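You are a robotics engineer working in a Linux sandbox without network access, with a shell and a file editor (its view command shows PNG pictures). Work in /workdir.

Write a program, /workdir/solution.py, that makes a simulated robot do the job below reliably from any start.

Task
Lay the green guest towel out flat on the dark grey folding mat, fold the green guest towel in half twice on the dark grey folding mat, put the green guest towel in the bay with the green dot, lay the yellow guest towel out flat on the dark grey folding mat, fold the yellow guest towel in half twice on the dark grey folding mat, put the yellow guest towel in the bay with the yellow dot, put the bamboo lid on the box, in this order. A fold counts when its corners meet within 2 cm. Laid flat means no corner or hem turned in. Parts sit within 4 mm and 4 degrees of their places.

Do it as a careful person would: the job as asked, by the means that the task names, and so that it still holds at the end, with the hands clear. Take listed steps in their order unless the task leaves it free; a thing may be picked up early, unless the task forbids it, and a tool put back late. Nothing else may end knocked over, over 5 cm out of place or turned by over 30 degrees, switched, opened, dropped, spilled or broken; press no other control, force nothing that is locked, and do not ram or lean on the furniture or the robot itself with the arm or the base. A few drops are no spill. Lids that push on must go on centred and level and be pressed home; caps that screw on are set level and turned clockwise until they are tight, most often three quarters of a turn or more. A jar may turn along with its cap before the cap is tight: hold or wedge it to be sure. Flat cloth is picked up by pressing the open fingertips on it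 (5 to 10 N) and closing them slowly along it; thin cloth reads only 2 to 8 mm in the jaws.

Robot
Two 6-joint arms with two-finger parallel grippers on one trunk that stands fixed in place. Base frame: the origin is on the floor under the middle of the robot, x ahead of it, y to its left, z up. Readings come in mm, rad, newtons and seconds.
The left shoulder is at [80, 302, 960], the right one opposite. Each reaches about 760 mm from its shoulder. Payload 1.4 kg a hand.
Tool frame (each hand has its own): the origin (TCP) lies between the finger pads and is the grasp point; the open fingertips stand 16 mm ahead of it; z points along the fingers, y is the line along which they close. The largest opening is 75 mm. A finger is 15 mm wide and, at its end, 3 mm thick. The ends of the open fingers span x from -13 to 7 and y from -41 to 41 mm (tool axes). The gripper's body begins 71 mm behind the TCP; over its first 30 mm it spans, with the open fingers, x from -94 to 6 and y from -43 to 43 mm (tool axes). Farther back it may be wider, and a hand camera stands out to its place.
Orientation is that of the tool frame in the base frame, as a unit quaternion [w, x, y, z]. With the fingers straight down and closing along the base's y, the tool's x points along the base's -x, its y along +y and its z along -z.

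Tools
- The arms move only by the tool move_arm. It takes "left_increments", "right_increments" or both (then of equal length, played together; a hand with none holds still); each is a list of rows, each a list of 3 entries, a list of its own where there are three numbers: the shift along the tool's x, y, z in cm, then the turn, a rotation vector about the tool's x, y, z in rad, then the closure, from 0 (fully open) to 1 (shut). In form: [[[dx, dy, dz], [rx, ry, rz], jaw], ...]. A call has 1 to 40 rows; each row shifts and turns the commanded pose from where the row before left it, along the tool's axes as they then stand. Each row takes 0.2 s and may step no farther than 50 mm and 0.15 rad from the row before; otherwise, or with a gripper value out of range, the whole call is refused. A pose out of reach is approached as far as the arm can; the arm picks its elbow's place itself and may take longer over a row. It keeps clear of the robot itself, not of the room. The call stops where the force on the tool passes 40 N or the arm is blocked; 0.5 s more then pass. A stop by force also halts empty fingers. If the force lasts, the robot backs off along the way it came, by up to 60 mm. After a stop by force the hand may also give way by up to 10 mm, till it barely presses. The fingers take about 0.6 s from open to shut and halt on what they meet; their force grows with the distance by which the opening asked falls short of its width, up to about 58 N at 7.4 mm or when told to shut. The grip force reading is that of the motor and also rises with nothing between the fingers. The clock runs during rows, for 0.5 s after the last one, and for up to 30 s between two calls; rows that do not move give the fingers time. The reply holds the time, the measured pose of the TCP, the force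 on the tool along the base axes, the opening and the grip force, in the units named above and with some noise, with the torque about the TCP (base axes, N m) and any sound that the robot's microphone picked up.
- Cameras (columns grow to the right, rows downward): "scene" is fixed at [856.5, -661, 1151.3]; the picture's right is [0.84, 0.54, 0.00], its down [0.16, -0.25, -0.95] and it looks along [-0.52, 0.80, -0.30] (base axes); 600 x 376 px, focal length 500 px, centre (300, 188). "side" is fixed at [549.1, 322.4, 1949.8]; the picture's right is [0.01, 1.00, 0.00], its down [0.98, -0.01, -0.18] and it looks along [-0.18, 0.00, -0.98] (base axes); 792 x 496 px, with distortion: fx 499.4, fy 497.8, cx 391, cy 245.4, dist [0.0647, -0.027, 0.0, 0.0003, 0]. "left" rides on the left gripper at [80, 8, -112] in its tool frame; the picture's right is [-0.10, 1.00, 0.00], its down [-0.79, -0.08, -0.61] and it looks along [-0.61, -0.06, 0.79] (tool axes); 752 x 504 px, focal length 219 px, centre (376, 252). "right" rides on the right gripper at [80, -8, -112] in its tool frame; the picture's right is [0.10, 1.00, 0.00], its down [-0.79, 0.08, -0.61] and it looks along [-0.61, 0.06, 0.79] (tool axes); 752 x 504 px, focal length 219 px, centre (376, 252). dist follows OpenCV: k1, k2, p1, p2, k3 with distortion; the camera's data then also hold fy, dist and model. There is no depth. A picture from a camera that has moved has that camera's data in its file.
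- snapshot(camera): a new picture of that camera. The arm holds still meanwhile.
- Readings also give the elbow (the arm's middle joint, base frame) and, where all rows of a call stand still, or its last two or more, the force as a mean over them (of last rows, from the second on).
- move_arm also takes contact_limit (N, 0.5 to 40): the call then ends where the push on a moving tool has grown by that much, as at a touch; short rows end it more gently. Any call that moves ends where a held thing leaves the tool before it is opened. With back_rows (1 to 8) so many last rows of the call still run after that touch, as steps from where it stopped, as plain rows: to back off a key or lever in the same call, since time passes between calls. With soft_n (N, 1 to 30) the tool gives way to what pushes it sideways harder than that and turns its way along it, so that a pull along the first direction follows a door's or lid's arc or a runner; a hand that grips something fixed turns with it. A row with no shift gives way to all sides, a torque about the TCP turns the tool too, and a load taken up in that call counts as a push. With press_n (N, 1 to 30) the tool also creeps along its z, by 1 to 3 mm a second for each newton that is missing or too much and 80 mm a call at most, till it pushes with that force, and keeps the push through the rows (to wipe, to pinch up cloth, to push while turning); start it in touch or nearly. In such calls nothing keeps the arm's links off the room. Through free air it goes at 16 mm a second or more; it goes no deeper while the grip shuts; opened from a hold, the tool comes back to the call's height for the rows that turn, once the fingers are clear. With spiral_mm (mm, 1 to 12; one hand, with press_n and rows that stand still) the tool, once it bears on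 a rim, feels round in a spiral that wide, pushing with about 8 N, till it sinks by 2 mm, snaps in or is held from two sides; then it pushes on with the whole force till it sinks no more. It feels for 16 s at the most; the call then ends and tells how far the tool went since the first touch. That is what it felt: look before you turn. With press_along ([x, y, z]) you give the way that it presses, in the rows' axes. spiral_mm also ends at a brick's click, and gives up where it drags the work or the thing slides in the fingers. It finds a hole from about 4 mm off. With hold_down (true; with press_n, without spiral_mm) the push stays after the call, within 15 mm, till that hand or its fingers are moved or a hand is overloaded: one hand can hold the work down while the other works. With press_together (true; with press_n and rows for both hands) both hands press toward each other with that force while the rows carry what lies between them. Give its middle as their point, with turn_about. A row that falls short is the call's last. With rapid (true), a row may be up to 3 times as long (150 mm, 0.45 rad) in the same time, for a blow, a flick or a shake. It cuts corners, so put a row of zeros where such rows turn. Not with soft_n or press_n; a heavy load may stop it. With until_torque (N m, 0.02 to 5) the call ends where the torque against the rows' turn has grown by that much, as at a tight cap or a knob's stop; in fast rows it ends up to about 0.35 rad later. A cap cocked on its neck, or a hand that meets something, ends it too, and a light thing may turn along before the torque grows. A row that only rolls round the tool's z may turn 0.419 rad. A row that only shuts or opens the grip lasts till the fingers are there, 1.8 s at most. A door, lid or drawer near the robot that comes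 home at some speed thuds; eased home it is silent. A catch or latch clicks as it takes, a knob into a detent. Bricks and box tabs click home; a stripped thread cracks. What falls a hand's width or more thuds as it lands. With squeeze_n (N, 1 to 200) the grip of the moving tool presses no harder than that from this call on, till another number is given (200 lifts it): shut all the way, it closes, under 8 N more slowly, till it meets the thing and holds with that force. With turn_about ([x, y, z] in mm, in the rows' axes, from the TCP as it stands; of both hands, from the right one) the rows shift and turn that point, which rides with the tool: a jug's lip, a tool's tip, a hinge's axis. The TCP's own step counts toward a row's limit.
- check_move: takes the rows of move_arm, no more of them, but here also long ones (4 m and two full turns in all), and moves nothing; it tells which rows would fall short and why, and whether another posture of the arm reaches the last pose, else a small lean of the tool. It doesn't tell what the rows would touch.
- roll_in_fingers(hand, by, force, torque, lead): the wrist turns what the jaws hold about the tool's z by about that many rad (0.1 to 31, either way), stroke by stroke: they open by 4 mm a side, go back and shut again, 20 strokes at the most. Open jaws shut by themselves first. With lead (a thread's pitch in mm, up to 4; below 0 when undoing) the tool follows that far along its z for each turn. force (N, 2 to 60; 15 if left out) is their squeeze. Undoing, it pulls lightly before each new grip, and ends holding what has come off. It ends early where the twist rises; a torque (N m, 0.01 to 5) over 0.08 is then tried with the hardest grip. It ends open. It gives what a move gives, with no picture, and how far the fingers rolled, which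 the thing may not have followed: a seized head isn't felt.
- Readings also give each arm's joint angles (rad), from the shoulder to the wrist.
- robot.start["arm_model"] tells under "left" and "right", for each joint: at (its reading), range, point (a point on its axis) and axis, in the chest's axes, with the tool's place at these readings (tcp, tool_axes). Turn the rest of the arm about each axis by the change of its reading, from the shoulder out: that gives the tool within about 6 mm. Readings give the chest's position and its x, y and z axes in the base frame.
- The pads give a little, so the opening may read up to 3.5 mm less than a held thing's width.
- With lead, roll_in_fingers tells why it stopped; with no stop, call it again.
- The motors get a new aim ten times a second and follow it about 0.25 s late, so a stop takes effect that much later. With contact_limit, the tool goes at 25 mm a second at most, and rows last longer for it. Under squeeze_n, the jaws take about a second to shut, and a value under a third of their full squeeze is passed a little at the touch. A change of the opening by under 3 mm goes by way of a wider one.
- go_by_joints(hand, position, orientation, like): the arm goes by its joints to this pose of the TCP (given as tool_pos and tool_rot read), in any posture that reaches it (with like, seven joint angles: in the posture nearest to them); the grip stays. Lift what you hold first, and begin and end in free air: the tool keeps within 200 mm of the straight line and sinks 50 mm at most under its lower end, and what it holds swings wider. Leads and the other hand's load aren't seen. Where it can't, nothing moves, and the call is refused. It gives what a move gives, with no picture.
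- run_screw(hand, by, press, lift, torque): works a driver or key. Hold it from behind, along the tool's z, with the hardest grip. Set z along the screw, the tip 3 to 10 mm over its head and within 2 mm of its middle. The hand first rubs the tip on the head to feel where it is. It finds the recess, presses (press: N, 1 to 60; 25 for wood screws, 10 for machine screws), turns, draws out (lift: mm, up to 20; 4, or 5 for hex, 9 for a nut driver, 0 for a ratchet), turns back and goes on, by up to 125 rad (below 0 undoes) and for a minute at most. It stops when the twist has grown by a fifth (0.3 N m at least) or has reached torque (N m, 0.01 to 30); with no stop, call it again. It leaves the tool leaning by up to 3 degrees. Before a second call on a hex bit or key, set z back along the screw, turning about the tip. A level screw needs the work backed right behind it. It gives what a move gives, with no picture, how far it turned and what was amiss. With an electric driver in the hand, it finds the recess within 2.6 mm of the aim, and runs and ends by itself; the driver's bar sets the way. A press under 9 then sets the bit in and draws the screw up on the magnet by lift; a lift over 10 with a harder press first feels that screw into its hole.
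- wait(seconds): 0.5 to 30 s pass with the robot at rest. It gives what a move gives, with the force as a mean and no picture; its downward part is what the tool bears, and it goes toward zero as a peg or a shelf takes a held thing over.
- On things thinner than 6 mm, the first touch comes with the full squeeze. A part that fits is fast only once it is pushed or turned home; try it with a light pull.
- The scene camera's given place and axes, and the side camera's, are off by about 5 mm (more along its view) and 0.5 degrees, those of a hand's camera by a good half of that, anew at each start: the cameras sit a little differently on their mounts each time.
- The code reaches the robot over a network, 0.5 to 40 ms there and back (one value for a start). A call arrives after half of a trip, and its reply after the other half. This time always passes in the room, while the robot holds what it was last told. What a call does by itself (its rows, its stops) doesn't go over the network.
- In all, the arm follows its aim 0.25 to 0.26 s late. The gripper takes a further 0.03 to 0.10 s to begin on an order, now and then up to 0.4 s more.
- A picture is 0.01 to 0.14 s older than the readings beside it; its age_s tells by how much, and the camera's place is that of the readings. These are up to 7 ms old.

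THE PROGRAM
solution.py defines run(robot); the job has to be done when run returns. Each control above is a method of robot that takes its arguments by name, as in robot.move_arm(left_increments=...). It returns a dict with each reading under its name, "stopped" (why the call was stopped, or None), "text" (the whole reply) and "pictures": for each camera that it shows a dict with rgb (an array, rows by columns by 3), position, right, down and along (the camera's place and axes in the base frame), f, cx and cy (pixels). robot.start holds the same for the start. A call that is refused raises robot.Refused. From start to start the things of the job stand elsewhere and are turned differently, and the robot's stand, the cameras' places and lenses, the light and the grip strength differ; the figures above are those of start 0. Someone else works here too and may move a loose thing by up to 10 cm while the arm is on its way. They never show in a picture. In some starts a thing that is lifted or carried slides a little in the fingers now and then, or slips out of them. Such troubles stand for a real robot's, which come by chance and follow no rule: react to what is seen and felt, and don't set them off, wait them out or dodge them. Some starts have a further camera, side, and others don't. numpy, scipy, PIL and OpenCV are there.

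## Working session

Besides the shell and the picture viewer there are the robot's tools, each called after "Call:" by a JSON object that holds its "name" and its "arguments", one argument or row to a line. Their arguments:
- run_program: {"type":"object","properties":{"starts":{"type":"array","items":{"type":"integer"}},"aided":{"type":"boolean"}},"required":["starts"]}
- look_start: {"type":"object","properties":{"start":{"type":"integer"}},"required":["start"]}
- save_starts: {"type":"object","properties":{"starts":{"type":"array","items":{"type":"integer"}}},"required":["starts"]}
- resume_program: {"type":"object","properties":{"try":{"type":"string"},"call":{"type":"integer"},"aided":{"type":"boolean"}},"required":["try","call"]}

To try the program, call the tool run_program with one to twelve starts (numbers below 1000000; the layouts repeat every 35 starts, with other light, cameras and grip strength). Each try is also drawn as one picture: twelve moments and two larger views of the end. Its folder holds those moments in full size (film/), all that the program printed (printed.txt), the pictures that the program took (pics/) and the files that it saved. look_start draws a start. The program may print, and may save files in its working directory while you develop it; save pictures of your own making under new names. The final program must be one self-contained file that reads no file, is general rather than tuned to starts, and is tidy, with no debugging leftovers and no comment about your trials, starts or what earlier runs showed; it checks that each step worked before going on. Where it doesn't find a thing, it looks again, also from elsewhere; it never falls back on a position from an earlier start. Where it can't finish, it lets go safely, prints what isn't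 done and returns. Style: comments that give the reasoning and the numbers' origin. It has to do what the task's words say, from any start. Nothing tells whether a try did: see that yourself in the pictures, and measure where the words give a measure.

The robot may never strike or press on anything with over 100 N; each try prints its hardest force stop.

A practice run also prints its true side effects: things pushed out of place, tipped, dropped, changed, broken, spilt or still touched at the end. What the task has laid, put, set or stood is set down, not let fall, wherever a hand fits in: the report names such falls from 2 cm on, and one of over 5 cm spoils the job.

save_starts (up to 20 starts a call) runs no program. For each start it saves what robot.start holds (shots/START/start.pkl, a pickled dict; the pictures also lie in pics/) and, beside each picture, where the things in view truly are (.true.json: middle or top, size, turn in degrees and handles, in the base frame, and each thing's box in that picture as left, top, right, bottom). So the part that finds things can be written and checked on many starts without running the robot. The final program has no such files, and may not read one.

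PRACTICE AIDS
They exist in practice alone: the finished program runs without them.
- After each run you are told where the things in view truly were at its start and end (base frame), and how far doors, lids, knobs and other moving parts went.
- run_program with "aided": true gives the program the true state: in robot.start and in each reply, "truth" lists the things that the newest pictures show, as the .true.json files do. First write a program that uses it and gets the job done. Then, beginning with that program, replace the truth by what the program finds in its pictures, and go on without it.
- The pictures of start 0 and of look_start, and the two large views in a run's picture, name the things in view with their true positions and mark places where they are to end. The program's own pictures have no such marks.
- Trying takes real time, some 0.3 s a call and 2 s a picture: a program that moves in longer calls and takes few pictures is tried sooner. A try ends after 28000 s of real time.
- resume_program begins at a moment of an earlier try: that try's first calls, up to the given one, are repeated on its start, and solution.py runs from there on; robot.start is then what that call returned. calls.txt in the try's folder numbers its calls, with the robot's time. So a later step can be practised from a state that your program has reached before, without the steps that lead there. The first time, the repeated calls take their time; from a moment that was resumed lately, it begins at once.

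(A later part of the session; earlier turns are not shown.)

```bash
cd /workdir && cat src/f_look.py src/g_flat.py
```

```text
# ---------------------------------------------------------------------------------------------
# Looking round
# ---------------------------------------------------------------------------------------------

def aside(arm):
    """Where a hand waits: high on its own side, out of the other one's way."""
    p = vec(270, 360 * arm.side, 1000)
    return Way(p, arm.downward(p, 0, 0.2))


class Watcher(Body):
    """Knows where the mat, the box, the lid and the towels are."""

    def __init__(self, robot):
        super().__init__(robot)
        self.mat = self.work = self.box = self.lid = None
        self.places, self.outlines = {}, {}
        self.waiting = None         # the colour of a towel that lies on the mat until its turn comes
        self.obstacles = None

    @property
    def blocks(self):
        """What the hands must keep clear of."""
        return [block for block in (self.box, self.lid) if block] if self.obstacles is None else self.obstacles

    @contextlib.contextmanager
    def among(self, blocks):
        """Keep clear of these blocks only, for a while."""
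        self.obstacles = blocks
        try:
            yield
        finally:
            self.obstacles = None

    def look(self, arm):
        return placed_view(arm, self.hand_view(arm), self.mat)

    def get_bearings(self):
        """Find the mat, calibrate both arms on it, and find the box, the lid and the towels."""
        views = [self.hand_view(self.arms[HANDS.index(name)], picture) if name in HANDS else View(picture)
                 for name, picture in self.robot.start["pictures"].items()]
        for x, y, yaw in ((280, 200, -0.2), (280, 320, 0.5), (330, 130, -0.6)):
            self.move({arm: Way(p := vec(x, y * arm.side, 1020), arm.downward(p, yaw * arm.side, 0.3), OPEN)
                       for arm in self.arms}, rest=1)
            views += [self.hand_view(arm) for arm in self.arms]
            self.mat, support = find_mat(views)
            if support > 0.3:
                break
        else:
            raise Trouble("the mat was not found")
        self.work = self.choose_work()
        views = self.survey(self.work.p)
        # Unlike postures let the errors of the single joints be told apart.
        for x, y, z, yaw, lean in ((-70, 130, 150, -1.3, 0.1), (30, 120, 190, -0.7, 0.5), (40, 160, 150, 0.3, 0.45),
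                                   (-110, 230, 260, 0.3, 0.15)):
            self.move({arm: Way(p := arm.nearer(self.work.point(x, y * arm.side, z), 0.6),
                                arm.downward(p, self.work.yaw + yaw * arm.side, lean)) for arm in self.arms}, rest=1)
            views += [self.look(arm) for arm in self.arms]
        for side in (0, 1, -1):
            if side:
                views += self.survey(self.mat.point(0, 300 * side))
            with contextlib.suppress(Trouble):
                self.find_box_and_lid(views)
                break
        else:
            raise Trouble("the box and its lid were not found")
        for colour in COLOURS:
            self.places[colour] = self.mat.p
            with contextlib.suppress(Trouble):
                self.outline_in(views[:2], colour)

    def around_mat(self):
        return Block(self.mat.p, self.mat.yaw, self.mat.half + (110, 90), TABLE)

    def choose_work(self):
        """The square of the mat where each hand best reaches its side of a towel. The hands need 60 mm beside the box;
        while another towel waits, the square keeps to the box's half of the mat."""
        def cost(square):
            reach = max(dist(square.point(x, 100 * arm.side), arm.foot) for arm in self.arms for x in (-100, 100))
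            near = square.corners()[:, 0].min()
            tight = sum(max(0, 60 - block.gap(square.corners())) for block in self.blocks)
            crowded = max(0, 85 - self.mat.local(square.p)[1] * self.boxward(self.mat)) if self.waiting else 0
            return reach + 2 * max(0, 295 - near) + 2 * tight + 1.5 * crowded

        return min((Block(self.mat.point(x, y), self.mat.yaw + turn, (TOWEL / 2, TOWEL / 2), TABLE)
                    for x in range(-40, 41, 10) for y in range(-105, 106, 10) for turn in (0, -np.pi / 2, np.pi / 2)), key=cost)

    def boxward(self, block):
        """1 if the box stands to the left of that block, -1 if to its right."""
        return 1 if block.local(self.box.p)[1] > 0 else -1

    def whole_table(self):
        return Block(self.mat.p, self.mat.yaw, self.mat.half + (200, 400), TABLE)

    def find_box_and_lid(self, views):
        """Both are bamboo rectangles of one size; the box is the one with a green dot on its floor."""
        guess = find_case(views, self.whole_table(), BOX_SEEN, [self.mat])[0]
        if max(green_dots(views, guess)) < 0.3:
            guess = find_case(views, self.whole_table(), BOX_SEEN, [self.mat, guess])[0]
        box = refine_case(views, Block(guess.p, guess.yaw, CASE, BOX_TOP), TABLE, 20)[0]
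        dots = green_dots(views, box)
        if max(dots) < 0.3:
            raise Trouble("the box with its dots was not found")
        self.box = Block(box.p, box.yaw + np.pi * (dots[1] > dots[0]), CASE, BOX_TOP)        # green lies toward -x
        self.lid = self.lid_in(views, self.whole_table(), 0, [self.mat, self.box])

    def box_in(self, views):
        """The box near where it was last seen; its dots may be covered by now."""
        area = Block(self.box.p, self.box.yaw, (330, 250), TABLE)
        guess, score = find_case(views, area, BOX_SEEN)
        if score < 0.6:
            raise Trouble("the box was not found")
        yaw = self.box.yaw + wrap(guess.yaw - self.box.yaw, np.pi)
        box, doubt = refine_case(views, Block(guess.p, yaw, CASE, BOX_TOP), TABLE, 12)
        self.note("box", box, score, doubt)
        if doubt > 2.5:
            raise Trouble("the box's edges were not found")
        return box

    def lid_in(self, views, area, rise, without):
        """The lid within an area; rise is the height of what it lies on."""
        guess, score = find_case(views, area, TABLE + rise + PLUG + PLATE, without, flat=True)
        lid, doubt = refine_case(views, guess, TABLE + rise + PLUG, 8)
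        self.note("lid", lid, score, doubt)
        if score < 0.55 or doubt > 2.5:
            raise Trouble("the lid was not found")
        return lid

    def survey(self, target, turn=0.0, close=False):
        """A picture by each hand, which shows 240 mm round the target (close: 150 mm) short of the fingers."""
        height, back = (900, 10) if close else (1045, 92)
        ways = {}
        for arm in self.arms:
            yaw = self.work.yaw + turn - 0.2 * arm.side
            p = at(target, height) - back * heading(yaw) + 115 * arm.side * heading(self.work.yaw + np.pi / 2)
            p = arm.nearer(vec(max(p[0], 270), p[1], p[2]), 0.45)
            # The camera stands 110 mm behind and 85 mm over the TCP; the target is to show well short of the fingers.
            sight = np.arctan2((target - p) @ heading(yaw) + 110, p[2] + 85 - TABLE)
            ways[arm] = Way(p, arm.downward(p, yaw, np.clip(sight - 0.15, 0.2, 0.55)), OPEN, 0)
        self.reach(ways)
        return [self.look(arm) for arm in self.arms]

    def peer(self, target, offset, height):
        """A picture of the target by whichever hand best holds its camera this high over a place offset from it."""
        eye = at(target + offset, TABLE + height)
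        options = []
        for arm, turn, lean in itertools.product(self.arms, np.arange(-2.0, 2.1, 0.25), (-0.25, 0, 0.25)):
            with contextlib.suppress(Trouble):
                R = facing(arm.outward(eye) + turn, lean)
                for _ in range(2):
                    R = arm.leaned(eye - R @ Arm.CAMERA, R, room=0.2)
                p = eye - R @ Arm.CAMERA
                behind, beside, depth = (target - eye) @ R
                # The picture begins 0.19 rad short of the tool's z, and the fingers hide it from 0.55 rad on.
                seen = np.arctan2(-behind, depth)
                if -0.04 < seen < 0.42 and abs(beside) < 0.8 * depth and can_stand(arm, p, R, self.blocks, OPEN):
                    options.append((abs(seen - 0.25) + 0.1 * abs(turn) + dist(p, arm.foot) / 2000, arm, Way(p, R, OPEN, 0)))
        for _, arm, way in sorted(options, key=lambda option: option[0])[:12:2]:
            if route := self.route({arm: way}):
                self.move(route, rest=1)
                return self.look(arm)
        raise Trouble("no camera can be held over the folded towel")

    def route(self, ways, then=()):
        """Waypoints through free air to these poses, after which the poses in then can follow; None if there are none.

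        A hand that has no part in it is put aside. The arms go at once if they pass each other, else one makes way.
        """
        ways = {arm: ways.get(arm) or aside(arm) for arm in self.arms}
        high = {arm: Way(at(arm.goal[0], max(arm.goal[0][2], 880))) for arm in self.arms}
        routes = [{arm: [ways[arm]] for arm in self.arms}, {arm: [high[arm], ways[arm]] for arm in self.arms}]
        routes += [{arm: [high[arm], Way(), ways[arm], Way()], other: [high[other], aside(other), Way(), ways[other]]}
                   for arm, other in (self.arms, self.arms[::-1])]
        for route in routes:
            if self.allows({arm: route[arm] + [poses.get(arm, Way()) for poses in then] for arm in self.arms}):
                return route
        return None

    def reach(self, ways):
        route = self.route(ways)
        if route is None:
            raise Trouble("no free way for the arms")
        self.move(route, rest=1)

    def towel(self, colour, close=False):
        """The towel's outline. If part of it is hidden, it is looked at from elsewhere as well."""
        views, shape = [], None
        clinging = dict.fromkeys(self.arms, 0)
        for turn, fallback in ((0, self.places[colour]), (0.35, self.mat.point(0, 130)), (-0.35, self.mat.point(0, -130))):
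            views += self.survey(shape.middle if shape else fallback, turn, close and not turn)
            pair = [view.without(self.blocks) for view in views[-2:]]
            for arm, view, second in zip(self.arms, pair, pair[::-1]):
                clinging[arm] += at_fingertip(arm, view, second, colour)
                if clinging[arm] == 2:
                    raise Snag(arm)
            if self.waiting not in (None, colour):
                with contextlib.suppress(Trouble):
                    self.outline_in(views, self.waiting)
            try:
                shape = self.outline_in(views, colour)
            except Trouble:
                continue
            if turn or (shape.whole and not any(clinging.values())):
                return shape
        raise Lost(f"the {colour} towel was not found")

    def outline_in(self, views, colour):
        shape = towel_shape(views, colour, self.around_mat(), self.blocks)
        self.places[colour], self.outlines[colour] = shape.middle, shape.outline
        return shape

    def apart_from_other(self, colour, spot):
        """How far a spot is from the outline of the other towel; negative on that towel."""
        return min((-cv2.pointPolygonTest(np.float32(outline[:, :2]), tuple(spot[:2]), True)
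                    for name, outline in self.outlines.items() if name != colour), default=np.inf)


# ---------------------------------------------------------------------------------------------
# Laying a towel flat
# ---------------------------------------------------------------------------------------------

PINCH_WIDTH = 55.0      # less does not raise a pleat that the pads can take
PEEL_WIDTHS = (24.0, 31.0, 38.0, 45.0, PINCH_WIDTH)
ROUNDS = 40             # looks at a towel before it is given up
ELBOW_ROOM = 55.0       # round a flat towel, for the fingertip that stands beside it in the second fold
STRETCH_MOST = 330.0    # the diagonal, less the two pinches
SPAN = 255.0            # the side of a flat towel's outline, which takes in the cloth's thickness


class Grip:
    """A place to pinch a towel: at a corner, or on a hem."""

    def __init__(self, spot, inward, corner):
        self.spot, self.inward, self.corner = spot, inward, corner

    @classmethod
    def at_corner(cls, corner):
        """So far in that both open fingertips are on the cloth."""
        depth = np.clip(33 / np.tan(corner.angle / 2), 28, 55)
        return cls(corner.tip + depth * corner.inward, corner.inward, True)

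    @classmethod
    def on_hem(cls, shape, index):
        inward = np.cross(UP, unit(shape.at(index + 6) - shape.at(index - 6)))
        return cls(shape.at(index) + 28 * inward, inward, False)


def grip_choices(shape):
    """Ways to take the towel up, each with the odds that it helps.

    Hung from two neighbouring corners a towel falls open. Hung from a corner and a point of its hem it
    shows two such corners when laid down, and hung from anywhere its lowest point is a corner.
    """
    choices = []
    count = len(shape.outline)
    for corner in shape.corners:
        grip = Grip.at_corner(corner)
        choices.append((0.06 * corner.odds + 0.002, [grip]))
        for other in shape.corners:
            run = (other.index - corner.index) % count * SPACING
            if other is not corner and run < count * SPACING / 2 and 120 < dist(corner.tip, other.tip) < 1.1 * TOWEL:
                neighbours = 0.15 + 0.85 * np.exp(-((run - TOWEL) / (25 if run > TOWEL else 55)) ** 2)
                choices.append((corner.odds * other.odds * neighbours, [grip, Grip.at_corner(other)]))
        for way in (-1, 1):
            run = min(shape.hem(corner, way), 100) - 6
            if run * SPACING > 90:
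                choices.append((0.3 * corner.odds * ramp(run * SPACING, 30, 170), [grip, Grip.on_hem(shape, corner.index + way * run)]))
    return choices


def standing(stands, height, **rest):
    """stands: {arm: (spot, R)}. The waypoints with the fingertips this high over the spots."""
    return {arm: Way(touching(spot, R, height), R, **rest) for arm, (spot, R) in stands.items()}


class Spreader(Watcher):
    """Pinches towels, hangs them from one hand or two, and lays them down."""

    random = np.random.default_rng(0)

    def stances(self, arm, grip, leans=(0.15,)):
        """The ways in which a hand can stand on a grip: cost, yaw and orientation. A corner is best pinched across."""
        found = []
        for yaw in bearing(grip.inward) + np.arange(-6, 6) * np.pi / 6:
            if abs(wrap(yaw - arm.outward(grip.spot))) < 2:
                for lean in {level_lean(arm, grip.spot, yaw, self.blocks, PINCH_WIDTH, lean) for lean in leans} - {None}:
                    askew = abs(wrap(yaw - bearing(grip.inward), np.pi)) * grip.corner
                    found.append((0.6 * askew + 0.5 * abs(lean - 0.15), yaw, facing(yaw, lean)))
        return found

    def touch_down(self, stands, start, height, push):
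        """Lower the hands from start until they bear on the cloth with push. Returns how high each one stands.
< truncated lines 295-393 >
... their fingertips to the left and right of middle, in a frame that faces along yaw.

        turns are the hands' yaws in that frame; roll leans them ahead. They lean apart as far as they need to.
        """
        frame = rot(UP * yaw)
        for tilt in np.arange(0.1, 0.85, 0.1):
            ways = {}
            for arm in self.arms:
                tips = middle + frame[:, 1] * arm.side * apart / 2
                R = frame @ rot([0, -roll, 0]) @ rot([-arm.side * tilt, 0, 0]) @ facing(turns[arm])
                R = arm.leaned(tips - TIP * R[:, 2], R)
                ways[arm] = Way(tips - TIP * R[:, 2], R)
            if arms_gap(*(arm_balls(arm, way.p, way.R) for arm, way in ways.items())) > 8:
                return ways
        raise Trouble("the hands would be too close")

    def move_pair(self, poses, **options):
        self.move({arm: [ways[arm] for ways in poses] for arm in self.arms}, **options)

    def pair_options(self, grips):
        """The ways for both hands to take two grips so that the towel will hang untwisted, best first.

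        Each holds: cost, the gap between the arms, the stands, the yaw of the pair of hands, the side of them
        on which the towel lies, and each hand's yaw in that frame when it pinches and when the towel hangs.
        """
        found = []
        for taken in (dict(zip(self.arms, grips)), dict(zip(self.arms, grips[::-1]))):
            yaw = bearing(taken[self.left].spot - taken[self.right].spot) - np.pi / 2
            swing = wrap(self.work.yaw - yaw)
            if abs(swing) > 2.1:
                continue
            # The towel keeps its face up, so it will lie on that side of the hands on which it lies now.
            side = np.sign(sum(grip.inward for grip in grips) @ heading(yaw)) or 1
            options = {}
            for arm, grip in taken.items():
                inward = bearing(vec(side, -arm.side * grip.corner))
                options[arm] = []
                for cost, hand_yaw, R in self.stances(arm, grip, (0.15, 0.45, 0.7)):
                    ahead = arm.outward(self.work.point(0, 100 * arm.side)) - self.work.yaw
                    wanted = wrap(hand_yaw - bearing(grip.inward) + inward - ahead)
                    turn = np.clip(wanted, -1.45, 1.45)
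                    options[arm].append((cost + abs(wanted - turn), arm_balls(arm, touching(grip.spot, R), R),
                                         (grip.spot, R), (hand_yaw - yaw, ahead + turn)))
            for left, right in itertools.product(*options.values()):
                stands, turns = (dict(zip(self.arms, values)) for values in zip(left[2:], right[2:]))
                found.append((left[0] + right[0] + 0.3 * abs(swing), arms_gap(left[1], right[1]), stands, yaw, side, turns))
        return sorted(found, key=lambda option: option[0])

    def hoisting(self, stands, yaw, turns, top):
        """The poses by which both hands lift what they have pinched and bring it to top, side by side."""
        spots = [spot for spot, _ in stands.values()]
        middle, apart = at(np.mean(spots, 0), TABLE + 85), min(dist(*spots), 175)
        swing = wrap(self.work.yaw - yaw)
        poses = [standing(stands, 85, width=0, push=0)]
        for t in np.linspace(0, 1, 3 + int(abs(swing) / 0.35))[1:]:
            p = at(middle + (top - middle) * t, middle[2] + (top - middle)[2] * min(1, 1.6 * t))
            poses.append(self.pair(p, yaw + swing * t, apart,
                                   {arm: last + (1 - t) * wrap(first - last) for arm, (first, last) in turns.items()}))
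        return poses

    def hang_from_two(self, grips):
        """Pinch, lift, draw the towel taut between the hands and lay it over the work square.
        Returns False if the hands cannot take these grips."""
        # What hangs below the fingers: a side less the pinch from two corners, else up to most of the diagonal.
        length = 205 if all(grip.corner for grip in grips) else 260
        top = self.work.point(-20, 0, length + 45)
        least = 8
        for _, gap, stands, yaw, side, turns in self.pair_options(grips):
            if gap > least:
                with contextlib.suppress(Trouble):
                    poses = self.hoisting(stands, yaw, turns, top)
                    # Friction may leave each hand some 6 mm nearer to the other.
                    nearer = {arm: (spot + 6 * unit(stands[self.other(arm)][0] - spot), R) for arm, (spot, R) in stands.items()}
                    if self.route(standing(stands, 70, width=PINCH_WIDTH), [standing(nearer, 0, push=PINCH_PUSH)] + poses):
                        break
                self.note("refused", gap)
                least = max(least + 2, min(gap, 60) + 6)        # try one with more room
        else:
            return False
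        self.pinch(stands)
        self.move_pair(poses, step=35)
        turns = {arm: last for arm, (_, last) in turns.items()}
        # The arms are soft: they stay behind their command once the cloth is taut.
        for apart in np.arange(dist(self.left.tip, self.right.tip) + 20, STRETCH_MOST, 20):
            self.move(self.pair(top, self.work.yaw, apart, turns), rest=1)
            self.check_hold(self.arms)
            reached = dist(self.left.tip, self.right.tip)
            if reached < apart - 22:
                break
        self.note("taut", reached, apart, side)
        way = -side * heading(self.work.yaw)
        for shift in (0, 15, 30, 50):
            end = self.work.p + 97 * way + shift * unit(self.mat.p - self.work.p)
            poses = [self.pair(p, self.work.yaw, reached + 8, turns) for p in laying_path(end, way, length)]
            if self.allows({arm: [ways[arm] for ways in poses] + [Way(width=45)] for arm in self.arms}):
                break
        self.move_pair(poses, step=30)
        self.check_hold(self.arms)
        self.release(self.arms)
        return True

    def pinch_with_one(self, grips, layered=False):
        """Pinch the first of these grips that a hand reaches, and return that arm; None if there is none."""
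        for grip in grips:
            options = [(cost + dist(grip.spot, arm.foot) / 200 + 0.3 * abs(wrap(yaw - arm.outward(grip.spot))), arm, R)
                       for arm in self.arms for cost, yaw, R in self.stances(arm, grip)]
            for _, arm, R in sorted(options, key=lambda option: option[0])[:8]:
                stands = {arm: (grip.spot, R)}
                if self.route(standing(stands, 70, width=PINCH_WIDTH), [standing(stands, 0, push=PINCH_PUSH)]):
                    (self.peel if layered else self.pinch)(stands)
                    return arm
        return None

    def trail(self, arm, end=None, way=None):
        """Lift what the hand holds and lay it out along way, so that a corner trails; by default across the work
        square toward the shoulder."""
        if end is None:
            way = -heading(self.work.yaw - arm.side * 0.9)
            end = self.work.p + 130 * way
        rise = 300 if self.box.covers(arm.tip) else 200
        path = [arm.nearer(p + TIP * UP, 1.1) for p in [at(arm.tip, TABLE + rise)] + laying_path(end, way, 310, slide=10)]
        self.move({arm: [Way(p, arm.downward(p)) for p in path]}, step=35)
        self.check_hold([arm])
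        self.release([arm])

    def ranked(self, colour, choices, whim):
        """The choices of grips, best first. Near the other towel the fingers would take both. whim varies the order,
        lest a bad choice repeat."""
        def odds(choice):
            crowded = any(self.apart_from_other(colour, grip.spot) < 45 for grip in choice[1])
            return choice[0] * self.random.lognormal(0, whim) * (0.01 if crowded else 1)

        return [grips for _, grips in sorted(choices, key=odds, reverse=True)]

    def spread(self, colour, shape, whim, singly):
        """One round of taking the towel up and laying it down."""
        for grips in self.ranked(colour, [choice for choice in grip_choices(shape) if len(choice[1]) == 1 or not singly], whim):
            self.note("choice", 0, [(g.spot, g.corner) for g in grips])
            if len(grips) == 2:
                if self.hang_from_two(grips):
                    return
            elif arm := self.pinch_with_one(grips, singly):
                self.trail(arm)
                return
        raise Trouble("no hand reaches the towel")

    def drag(self, spot, shift, width=0.0, push=3.0):
        """Press the fingertips on the cloth and slide it along; open ones stand across the way."""
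        stop = spot + shift + 10 * unit(shift)      # the hand trails its command by about a centimetre while it rubs
        options = [(dist(spot, arm.foot) / 200 + abs(lean) + (2 * abs(wrap(yaw - bearing(shift), np.pi)) if width else abs(turn)),
                    arm, facing(yaw, lean))
                   for arm in self.arms for turn in np.arange(-1.5, 1.6, 0.25) for yaw in [arm.outward(spot) + turn]
                   for lean in [level_lean(arm, stop, yaw, self.blocks, width)]
                   if lean is not None and can_stand(arm, touching(spot, facing(yaw, lean)), facing(yaw, lean), self.blocks, width, push)]
        for _, arm, R in sorted(options, key=lambda option: option[0])[:8]:
            stands = {arm: (spot, R)}
            if route := self.route(standing(stands, 70, width=width), [standing(stands, 0, push=push), standing({arm: (stop, R)}, 0)]):
                break
        else:
            raise Trouble("no hand reaches the towel")
        self.move(route, rest=1)
        self.move(standing(stands, 20), step=30)
        self.settle([arm], 3.0)
        level = self.touch_down(stands, 20, 0, push)[arm]
        self.move({arm: Way(touching(stop, R, level))}, step=12, rest=1)
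        self.move({arm: [Way(arm.goal[0] - 10 * unit(shift), push=0), Way(touching(spot + shift, R, 70))]}, step=30)

    def intrusion(self, margin):
        """The way out, and how deep each point of the waiting towel's outline is in the work square and this margin."""
        outline = self.outlines.get(self.waiting, np.zeros((0, 3)))
        away = -self.boxward(self.mat) * self.mat.R[:, 1]
        return away, (TOWEL / 2 + margin - (outline - self.work.p) @ away) * self.work.covers(outline, margin)

    def make_room(self, whim):
        """Get the waiting towel out of the way: slide it a little, or lay it out, long and narrow, along the mat's edge."""
        self.outlines.pop(self.waiting)
        try:
            shape = self.towel(self.waiting)
        except Lost:
            return                  # it lies under the other one
        away, depths = self.intrusion(ELBOW_ROOM)
        self.note("room", self.waiting, shape, depths.max())
        deepest = shape.outline[depths > depths.max() - 15].mean(0)
        if depths.max() > 45:
            way = self.mat.R[:, 0] * -np.sign(self.mat.R[0, 0])
            end = self.mat.p + (MAT[1] - 75) * away + 150 * way
            while end[0] < 295:     # nearer than this, the hand would meet the robot
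                end = end - 5 * way
            choices = [choice for choice in grip_choices(shape) if len(choice[1]) == 1]
            if arm := self.pinch_with_one(grip for grip, in self.ranked(self.waiting, choices, whim)):
                self.trail(arm, end, way)
                self.places[self.waiting] = end - 130 * way
                self.outlines.pop(self.waiting)
                return
        if depths.max() > 0:
            self.drag(deepest + 30 * unit(away + unit(shape.middle - deepest)), away * min(depths.max() + 10, 70), OPEN)

    def smooth(self, shape, tips):
        """Slack shows as two corners being too near each other: draw out the corner that is most so."""
        short = slack(tips)
        spans = tips[:, None] - tips
        pulls = (spans * (short / np.maximum(np.linalg.norm(spans, axis=2), 1))[..., None]).sum(1)
        k = np.linalg.norm(pulls, axis=1).argmax()
        self.drag(tips[k] + 24 * unit(shape.middle - tips[k]), unit(pulls[k]) * (short[k].max() + 5))

    def lay_flat(self, colour, folded=False):
        """Returns the corners of the flat towel."""
        areas, slacks, clearings = [], [], 0
        for _ in range(ROUNDS):
            try:
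                shape = self.towel(colour)
                tips = shape.square()
                self.note("shape", colour, shape, tips)
                margin = ELBOW_ROOM if tips is not None or not areas else 10
                if clearings < 5 and self.intrusion(margin)[1].max(initial=0) > 10:
                    clearings += 1
                    self.make_room(0.1 * clearings)
                    continue
                if tips is not None:
                    way = self.work.p - shape.middle
                    astray = not (shape.whole and self.mat.covers(tips).all() and self.box.gap(tips) > 30)
                    if np.linalg.norm(way) > (12 if astray else 65):
                        # Pulled by its leading edge, it stays flat.
                        self.drag(shape.middle + 90 * unit(way), unit(way) * min(np.linalg.norm(way), 90), OPEN)
                        continue
                    slacks.append(slack(tips).sum())
                    gaining = len(slacks) < 3 or slacks[-1] < 0.85 * slacks[-3]
                    if slack(tips).max() < (6 if gaining else 10) and self.mat.covers(tips).all():
                        return tips
                    if gaining:
                        self.smooth(shape, tips)
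                        continue
                # Pinched through both layers, a towel that lies doubled is laid down doubled again and again.
                areas.append(shape.area / TOWEL ** 2)
                doubled = (len(areas) >= 3 and np.ptp(areas[-3:]) < 0.07 and areas[-1] < 0.7) or (folded and len(areas) == 1)
                slacks = []
                self.places[colour] = self.work.p
                self.spread(colour, shape, min(0.06 * len(areas), 0.6), doubled)
            except Lost:
                raise
            except Trouble as trouble:
                self.recover(trouble)
        raise Trouble(f"the {colour} towel does not lie flat")


def slack(tips):
    """By how much each two of four corners are nearer to each other than those of a flat towel."""
    flat = SPAN * np.sqrt([np.roll((0, 1, 2, 1), k) for k in range(4)])
    return np.maximum(flat - np.linalg.norm(tips[:, None] - tips, axis=2), 0)


def laying_path(end, way, length, slide=35.0):
    """Fingertip places that lay down a cloth hanging by length. They follow an arc that sets out level, so the
    lower hem is dragged from the moment it meets the table and cannot curl under."""
    steps = ((-50, length + 25), (0, length), (0.3 * length, 0.9 * length), (0.6 * length, 0.72 * length),
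             (0.9 * length, 0.44 * length), (length + slide / 2, 35), (length + slide, 12))
    return [at(end + way * (x - length - slide), TABLE + z) for x, z in steps]
```

```bash
cd /workdir && sed -n 68,185p src/g_flat.py
```

```text
        found = []
        for yaw in bearing(grip.inward) + np.arange(-6, 6) * np.pi / 6:
            if abs(wrap(yaw - arm.outward(grip.spot))) < 2:
                for lean in {level_lean(arm, grip.spot, yaw, self.blocks, PINCH_WIDTH, lean) for lean in leans} - {None}:
                    askew = abs(wrap(yaw - bearing(grip.inward), np.pi)) * grip.corner
                    found.append((0.6 * askew + 0.5 * abs(lean - 0.15), yaw, facing(yaw, lean)))
        return found

    def touch_down(self, stands, start, height, push):
        """Lower the hands from start until they bear on the cloth with push. Returns how high each one stands.

        Near its shoulder an arm is so stiff that a few unforeseen layers would make 40 N: so it goes in steps
        worth 12 N, and stays where the cloth holds it up.
        """
        levels, going = dict.fromkeys(stands, start), list(stands)
        while going:
            for arm in going:
                levels[arm] = max(height, levels[arm] - 12 * arm.give())
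            try:
                self.move({arm: standing(stands, levels[arm], push=push)[arm] for arm in going}, step=9, rest=1)
            except Trouble as trouble:
                # After a stop by force the hand barely presses: it takes up the push again where it is.
                self.note("touch", str(trouble))
                levels.update({arm: max(levels[arm], min(arm.tip[2] - TABLE - 2, levels[arm] + 12)) for arm in going})
                self.move({arm: standing(stands, levels[arm], push=push)[arm] for arm in going}, step=9, rest=1)
            held = {arm: arm.tip[2] - TABLE - 4 for arm in going}
            going = [arm for arm in going if levels[arm] > max(height, held[arm])]
            levels.update({arm: max(levels[arm], level) for arm, level in held.items()})
        return levels

    def pinch(self, stands, width=PINCH_WIDTH, exact=False, height=0.0, push=PINCH_PUSH):
        """Press the open fingertips on the cloth, close them along it and lift a little. Returns where they touched."""
        def over(rise, **rest):
            return {arm: standing(stands, levels[arm] + rise, **rest)[arm] for arm in stands}

        self.reach(standing(stands, height + 70, width=width))
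        for arm in stands:
            self.look(arm)          # calibrates the arm in this very posture
        start = height + (16 if exact else 30)
        self.move(standing(stands, start), step=30)
        self.settle(stands, 1.0 if exact else 4.0)
        levels = self.touch_down(stands, start, height, push)
        touched = {arm: arm.tip for arm in stands}
        try:
            # A row that moves a little lasts 0.2 s; one that only shuts would wait for the fingers.
            self.move(over(-0.3, width=0), rows=6, rest=2)
        except Trouble as trouble:
            # Cloth that shifts under the closing fingers can end the call; the pinch is good all the same.
            self.note("closing", str(trouble))
            self.move(over(0, width=0, push=push / 2), rows=4, rest=2)
        self.move(over(12, push=0), rows=2)
        self.check_hold(stands)
        return touched

    def peel(self, stands, height=0.0):
        """Pinch the top layer only. The pleats of lower layers are lower, so the narrowest pinch that holds is taken."""
        for width in PEEL_WIDTHS[:-1]:
            with contextlib.suppress(Slip):
                return self.pinch(stands, width, height=height, push=5)
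        return self.pinch(stands, PEEL_WIDTHS[-1], height=height)

    def check_hold(self, arms):
        if any(arm.width < 1.5 for arm in arms):
            raise Slip("the towel is not in the fingers")

    def release(self, arms, width=45.0):
        """Open, and draw the fingers back along themselves, then up."""
        self.move({arm: Way(width=width) for arm in arms}, rest=1)
        self.move({arm: [Way(p := arm.goal[0] - 35 * arm.goal[1][:, 2]), Way(p + 50 * UP)] for arm in arms}, step=30)

    def let_go(self):
        """After a mishap: lower what is still held onto the mat, open, and rise."""
        holding = [arm for arm in self.arms if arm.jaw > 0.9 and arm.width > 1.5]
        for ways in ({arm: Way(at(arm.goal[0], min(arm.goal[0][2], TABLE + 45)), push=0) for arm in holding},
                     {arm: Way(width=PINCH_WIDTH, push=0) for arm in self.arms},
                     {arm: Way(at(arm.goal[0] + 30 * unit(arm.goal[0] - self.other(arm).goal[0]), max(arm.goal[0][2], 870)))
                      for arm in self.arms}):
            with contextlib.suppress(Trouble):
                if ways:
                    self.move(ways, step=30, rest=1)

    def recover(self, trouble):
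        self.note("trouble", str(trouble))
        if isinstance(trouble, Snag):
            with contextlib.suppress(Trouble):
                self.pull_off(trouble.arm)
        self.let_go()

    def pull_off(self, caught):
        """Free a finger that a towel clings to: the other hand takes the hanging cloth and pulls it off.
        Where it takes it, and how the caught hand is turned, differs from try to try."""
        other = self.other(caught)
        top = self.work.point(-10, 0, 300)
        below = top - self.random.uniform(140, 190) * UP
        above, beside = facing(caught.outward(top), 0.8), facing(other.outward(top), 1.3)
        self.reach({caught: Way(top - TIP * above[:, 2], above, 0), other: Way(below - 120 * at(beside[:, 2], 0), beside, OPEN)})
        self.move({other: Way(below + 10 * at(beside[:, 2], 0))}, step=25, rest=2)
        self.move({other: Way(width=0)}, rest=1)
        self.move({caught: Way(width=OPEN)})
        if other.width < 1.5:
            return
        # The soft arms pull with 30 N when told to stand 200 mm farther apart than the cloth allows.
        left, turn = heading(self.work.yaw + np.pi / 2), self.random.uniform(0, 1.2)
        self.move({arm: Way(self.work.point(-10, 220 * arm.side, 170), tipped(facing(self.work.yaw - turn * arm.side), -arm.side * left, 0.9))
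                   for arm in self.arms}, step=12, rest=1)
        self.move({arm: Way(p := self.work.point(-20, 125 * arm.side, 170), arm.downward(p)) for arm in self.arms})

    def pair(self, middle, yaw, apart, turns, roll=0.0):
        """Both hands with their fingertips to the left and right of middle, in a frame that faces along yaw.

        turns are the hands' yaws in that frame; roll leans them ahead. They lean apart as far as they need to.
        """
        frame = rot(UP * yaw)
        for tilt in np.arange(0.1, 0.85, 0.1):
            ways = {}
            for arm in self.arms:
                tips = middle + frame[:, 1] * arm.side * apart / 2
                R = frame @ rot([0, -roll, 0]) @ rot([-arm.side * tilt, 0, 0]) @ facing(turns[arm])
```

```bash
cd /workdir && cat src/h_fold.py src/j_job.py
```

```text
# ---------------------------------------------------------------------------------------------
# Folding
# ---------------------------------------------------------------------------------------------

# A towel lifted along its middle line hangs in two equal halves, and is folded once it is laid down on
# one of them. Rows: how far short of the crest's place, the fingertips' height, the hand's roll. The long
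# drag keeps the hems from curling under, and the roll turns the pinch the way the crest will lie.
FOLD_PATH = ((205, 130, 0.2), (175, 106, 0.3), (125, 86, 0.45), (75, 56, 0.7), (35, 28, 0.9), (0, 18, 0.9))
FIRST_BIAS = 6.5        # makes up for the hands landing some 4 mm short, and leaves the lower half a little longer
# Layers lie 6 mm apart, so in the second fold the outer one falls short by some 18 mm at the end that is turned.
# A slightly slanted first fold lets it stick out there beforehand, which shares that among the two ends.
FIRST_SLANT = 2.5

# The second fold turns one end of the strip over onto the other, which keeps its layers from slipping.
# Rows: share of the way, the fingertips' height, share of the roll.
TURN_PATH = ((0.12, 60, 0.5), (0.35, 95, 1.5), (0.55, 100, 2.1), (0.75, 78, 2.0), (0.95, 45, 1.5), (1, 30, 1))
TURN_ROLL = 0.55
END_WIDTH = 56.0
END_FLAP = 39.0         # from the end to the inner fingertip: a shorter flap slips out, a longer one stays bent back
END_DEPTH = 45.0        # from the hems, whose corners matter; the creased side follows by itself
END_TILT = 0.2          # with one fingertip on the layers, this brings the other one down onto the mat
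END_EXTRA = 8.0         # the turned end is carried this much beyond its place, as it falls back when it is let go
LAYER = 6.0             # height of one layer


class Folder(Spreader):
    """Folds a flat towel in half twice."""

    tolerance = 0.0         # how far apart the corners that show may be in the present try

    def first_fold(self, colour, tips):
        """Each hand takes the middle of a side; the crest is laid toward the robot. Returns the strip, x to its hems."""
        middles = (tips + np.roll(tips, -1, 0)) / 2
        options = []
        for k in range(4):
            across = unit(middles[k] - middles[k - 2])
            ahead = np.cross(across, UP)
            stands = {}
            for arm, edge in zip(self.arms, (middles[k], middles[k - 2])):
                spot = edge - 22 * arm.side * across + (FIRST_BIAS + FIRST_SLANT * arm.side * self.boxward(self.work)) * ahead
                yaw = bearing(-arm.side * across)
                lean = level_lean(arm, spot, yaw, self.blocks, PINCH_WIDTH, 0.3)
                if lean is not None:
                    stands[arm] = spot, facing(yaw, lean)
            if len(stands) == 2:
                options.append((wrap(self.work.yaw - bearing(ahead)), stands))
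        for swing, stands in sorted(options, key=lambda option: abs(option[0])):
            crest, poses = self.doubling(stands, swing)
            if poses:
                break
        else:
            raise Trouble("the hands do not reach the towel's sides")
        self.pinch(stands, exact=True)
        self.note("pinched", stands)
        self.move_pair(poses, step=25)
        self.check_hold(stands)
        # Drawn out level, the lower fingers do not lift the crest again.
        self.move({arm: Way(width=35) for arm in stands}, rest=1)
        self.move({arm: Way(arm.goal[0] - 25 * heading(self.work.yaw) + 4 * UP) for arm in stands}, step=12)
        self.move({arm: [Way(p := arm.goal[0] - 15 * arm.goal[1][:, 2]), Way(p + 50 * UP)] for arm in stands}, step=30)
        self.places[colour] = crest + TOWEL / 4 * heading(self.work.yaw)
        strip = self.find_strip(colour)
        for end in (strip.R[:, 1], -strip.R[:, 1]):
            # What the first fold is off by, the second one inherits.
            corner = at(strip.point(strip.half[0], 0) + strip.half[1] * end, TABLE + 2 * LAYER)
            self.check_corners(self.open_corners(colour, corner, strip.R[:, 0], end, LAYER), self.tolerance - 2)
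        return strip

    def find_strip(self, colour):
        shape = self.towel(colour, close=True)
        strip, filled = shape.rectangle(self.work.yaw)
        self.note("folded", colour, 1, shape, strip, filled)
        if abs(strip.half[0] * 2 - 128) > 9 or abs(strip.half[1] * 2 - SPAN) > 10 or abs(filled - 1) > 0.06:
            raise Trouble("the first fold is not even")
        return strip

    def doubling(self, stands, swing):
        """The place for the crest, as near to that in the work square as the rolled hands have room, and the poses
        that lift the cloth at the stands, turn it by swing and lay it down there. No poses if there is no room."""
        middle = np.mean([spot for spot, _ in stands.values()], 0)
        way, turn = -heading(self.work.yaw), rot(UP * swing)
        wanted = self.work.p + 100 * way
        while wanted[0] < 375:      # the rolled hands need this much room behind them
            wanted = wanted - 5 * way

        def laying(crest, short, height, roll):
            return standing({arm: (crest - short * way + turn @ (spot - middle), tipped(turn @ R, -way, roll))
                             for arm, (spot, R) in stands.items()}, height)

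        def has_room(crest):
            return all(can_stand(arm, end.p - back * end.R[:, 2], end.R, self.blocks, OPEN)
                       for short in (0, -25) for arm, end in laying(crest, short, *FOLD_PATH[-1][1:]).items()
                       for back in (0, 15))

        shifts = [short * -way + beside * np.cross(UP, way) for short in range(0, 131, 10) for beside in range(-90, 91, 10)]
        for crest in itertools.islice(filter(has_room, wanted + sorted(shifts, key=np.linalg.norm)), 0, 30, 5):
            poses = [standing(stands, 125, width=0, push=0)] + [laying(crest, *row) for row in FOLD_PATH]
            if self.route(standing(stands, 70, width=PINCH_WIDTH), [standing(stands, 0, push=PINCH_PUSH)] + poses):
                return crest, poses
        return wanted, None

    def second_fold(self, colour, strip):
        """One hand pinches an end of the strip, one fingertip on it and one beyond it, and lays it on the other end.
        Returns the stack, x to its hems, and the direction of its open end."""
        options = []
        for arm, side in itertools.product(self.arms, (1, -1)):
            way = side * strip.R[:, 1]
            edge = strip.point(strip.half[0] - END_DEPTH, 0) - strip.half[1] * way
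            spot = edge + (END_FLAP - END_WIDTH / 2) * way
            crowded = self.apart_from_other(colour, spot - END_WIDTH / 2 * way) < 20
            for lean in {level_lean(arm, spot, strip.yaw, self.blocks, END_WIDTH, lean) for lean in (0, 0.3, 0.6)} - {None}:
                cost = dist(strip.p + 30 * way, arm.foot) / 300 + abs(lean) + 3 * crowded + 2 * (side != self.boxward(self.work))
                options.append((cost, arm, way, edge, spot, facing(strip.yaw, lean)))
        for _, arm, way, edge, spot, R in sorted(options, key=lambda option: option[0]):
            stands = {arm: (spot, tipped(R, way, END_TILT))}
            over, away = turning(spot, edge + (2 * strip.half[1] - END_FLAP - 18) * way, R)
            if self.route(standing(stands, 70, width=END_WIDTH),
                          [standing(stands, 0, push=PINCH_PUSH)] + [{arm: pose} for pose in over + away]):
                break
        else:
            raise Trouble("no hand reaches an end of the strip")
        touched = self.pinch(stands, END_WIDTH, exact=True, height=3, push=8)[arm]
        if arm.width < 5:       # the doubled flap is four thicknesses of 2 mm
            raise Slip("the end of the strip is not wholly in the fingers")
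        # The inner fingertip has drawn the whole strip along with it, and lifts the flap between it and the end.
        flap = (touched - edge) @ way + END_WIDTH / 2
        start, hems = arm.tip, strip.R[:, 0]
        end = start + (2 * strip.half[1] - 2 * flap + arm.width / 2 + END_EXTRA) * way
        self.note("stage", "pinched", arm, way, hems)
        self.move({arm: turning(start, end, R)[0][:-2]}, step=20, rest=1)
        # The pull has also swung the strip a little: see where the hems of the resting end have got to.
        resting = self.outer_corner(colour, self.look(arm), end + flap * way + END_DEPTH * hems, way + hems)
        self.note("stage", "top", arm, way, hems, resting, end)
        end = end + ((resting - end) @ hems - END_DEPTH) * hems
        over, away = turning(start, end, R)
        self.move({arm: over[-2:]}, step=20)
        self.settle([arm], 2.5)
        self.check_hold([arm])
        self.note("end", arm, way, flap, arm.tip - touched)
        self.note("stage", "laid", arm, way, hems)
        self.move({arm: away[0]}, rest=1)
        self.move({arm: away[1:]}, step=11)
        self.places[colour] = strip.p + TOWEL / 5 * way
        stack, way = self.find_stack(colour, strip.yaw, way)
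        corner = at(stack.point(stack.half[0] - 3, 0) + stack.half[1] * way, TABLE + 4.3 * LAYER)
        corners = self.open_corners(colour, corner, stack.R[:, 0], way, 2 * LAYER)
        self.note("resting", resting)
        # The resting corners may be hidden now; where they were seen before is good to about 4 mm.
        self.check_corners(np.vstack([corners, resting + 4 * unit(corners.mean(0) - resting) * (1, 1, 0)]), self.tolerance)
        return stack, way

    def find_stack(self, colour, yaw, way):
        shape = self.towel(colour, close=True)
        stack, filled = shape.rectangle(yaw)
        way = stack.R[:, 1] * np.sign(stack.R[:, 1] @ way)
        self.note("folded", colour, 2, shape, stack, filled)
        self.note("layers", colour, stack.R[:, 0], way, "F2")
        if np.abs(stack.half * 2 - 131).max() > 25 or abs(filled - 1) > 0.14:
            raise Trouble("the second fold is not even")
        return stack, way

    def outer_corner(self, colour, view, near, outward):
        """The corner of the towel's outline that points outward near that place; the place itself if none is seen."""
        with contextlib.suppress(Trouble):
            shape = towel_shape([view], colour, Block(near, self.work.yaw, (130, 130), TABLE), self.blocks, 10)
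            for corner in shape.corners:
                if dist(corner.tip, near) < 30 and corner.inward @ unit(outward) < -0.85 and not corner.hidden:
                    return corner.tip
        return near

    def open_corners(self, colour, corner, hems, end, drop):
        """The corners that show near that one, of which the lower ones lie by about drop below it. From a little
        outside, each layer's edge shows as a dark band; where that is out of reach, it is looked at from farther in."""
        boxed = self.box.covers(corner)
        for outward, height in itertools.product((12, 0, -20, -45), (215, 190) if boxed else (175,)):
            with contextlib.suppress(Trouble):
                view = self.peer(corner - 10 * (hems + end), (outward + 10) * (hems + end), height)
                self.note("closeup", colour, corner, hems, end, boxed, drop, outward)
                corners = Closeup(view, colour, corner, hems, end, boxed).corners(drop)
                self.note("corners", corners)
                return corners
        raise Trouble("the folded towel's corners cannot be made out")

    def check_corners(self, corners, tolerance):
        self.note("apart", farthest(corners), tolerance)
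        if farthest(corners) > tolerance:
            raise Trouble(f"the towel's corners lie {farthest(corners):.0f} mm apart")

    def fold_twice(self, colour, tips):
        """Returns the stack, x to its hems, and the direction of its open end."""
        strip = self.first_fold(colour, tips)
        for _ in range(2):
            try:
                return self.second_fold(colour, strip)
            except Slip as slip:
                self.recover(slip)
                strip = self.find_strip(colour)
        return self.second_fold(colour, strip)


def turning(start, end, R):
    """The waypoints that carry a pinched end from start over to end, and those that then draw the fingers out of it."""
    way = unit(at(end - start, 0))

    def pose(spot, height, roll, width):
        rolled = tipped(R, -way, roll * TURN_ROLL)
        return Way(touching(spot, rolled, height), rolled, width, 0)

    return ([pose(start + (end - start) * share, height, roll, 0) for share, height, roll in TURN_PATH],
            [pose(end + beyond * way, height, roll, 40) for beyond, height, roll in ((0, 30, 1), (32, 44, 0.7), (70, 64, 0.4), (73, 105, 0))])


# ---------------------------------------------------------------------------------------------
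# The job
# ---------------------------------------------------------------------------------------------

# How far apart the corners that show may be, try by try. Hidden ones add some 2 mm, so the task's 20 mm are met by
# the first figures; the last ones settle for less rather than leave the towel out of the box.
TOLERANCES = (17,) * 6 + (18, 18, 19, 20, 25, 60)


class Job(Packer):

    def do_towel(self, colour, waiting):
        """Flat, folded twice, into its bay; whatever comes out uneven is begun again from the flat towel."""
        self.waiting, self.open_corner = waiting, None
        self.work = self.choose_work()
        self.note("work", self.mat.local(self.work.p)[:2])
        folded = boxed = False
        for self.tolerance in TOLERANCES:
            try:
                if boxed:
                    boxed = False
                    self.take_out(colour)
                tips = self.lay_flat(colour, folded)
                folded = True
                self.put_away(colour, *self.fold_twice(colour, tips))
                boxed = True
                self.check_bay(colour)
                return
            except Trouble as trouble:
                # A towel that is not on the table has slipped out of the fingers in its bay.
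                boxed = boxed or (folded and isinstance(trouble, Lost))
                self.recover(trouble)
        raise Trouble(f"the {colour} towel is not folded and in its bay")

    def work_through(self):
        steps = [("finding the mat, the box and the lid", self.get_bearings),
                 ("the green towel", lambda: self.do_towel("green", "yellow")),
                 ("the yellow towel", lambda: self.do_towel("yellow", None)),
                 ("the lid", self.put_lid_on)]
        for k, (_, step) in enumerate(steps):
            try:
                step()
            except Trouble as trouble:
                self.recover(trouble)
                print(f"Stopped: {trouble}. Not done: {', '.join(name for name, _ in steps[k:])}.")
                break
        with contextlib.suppress(Trouble):
            self.reach({})


def run(robot):
    Job(robot).work_through()
```

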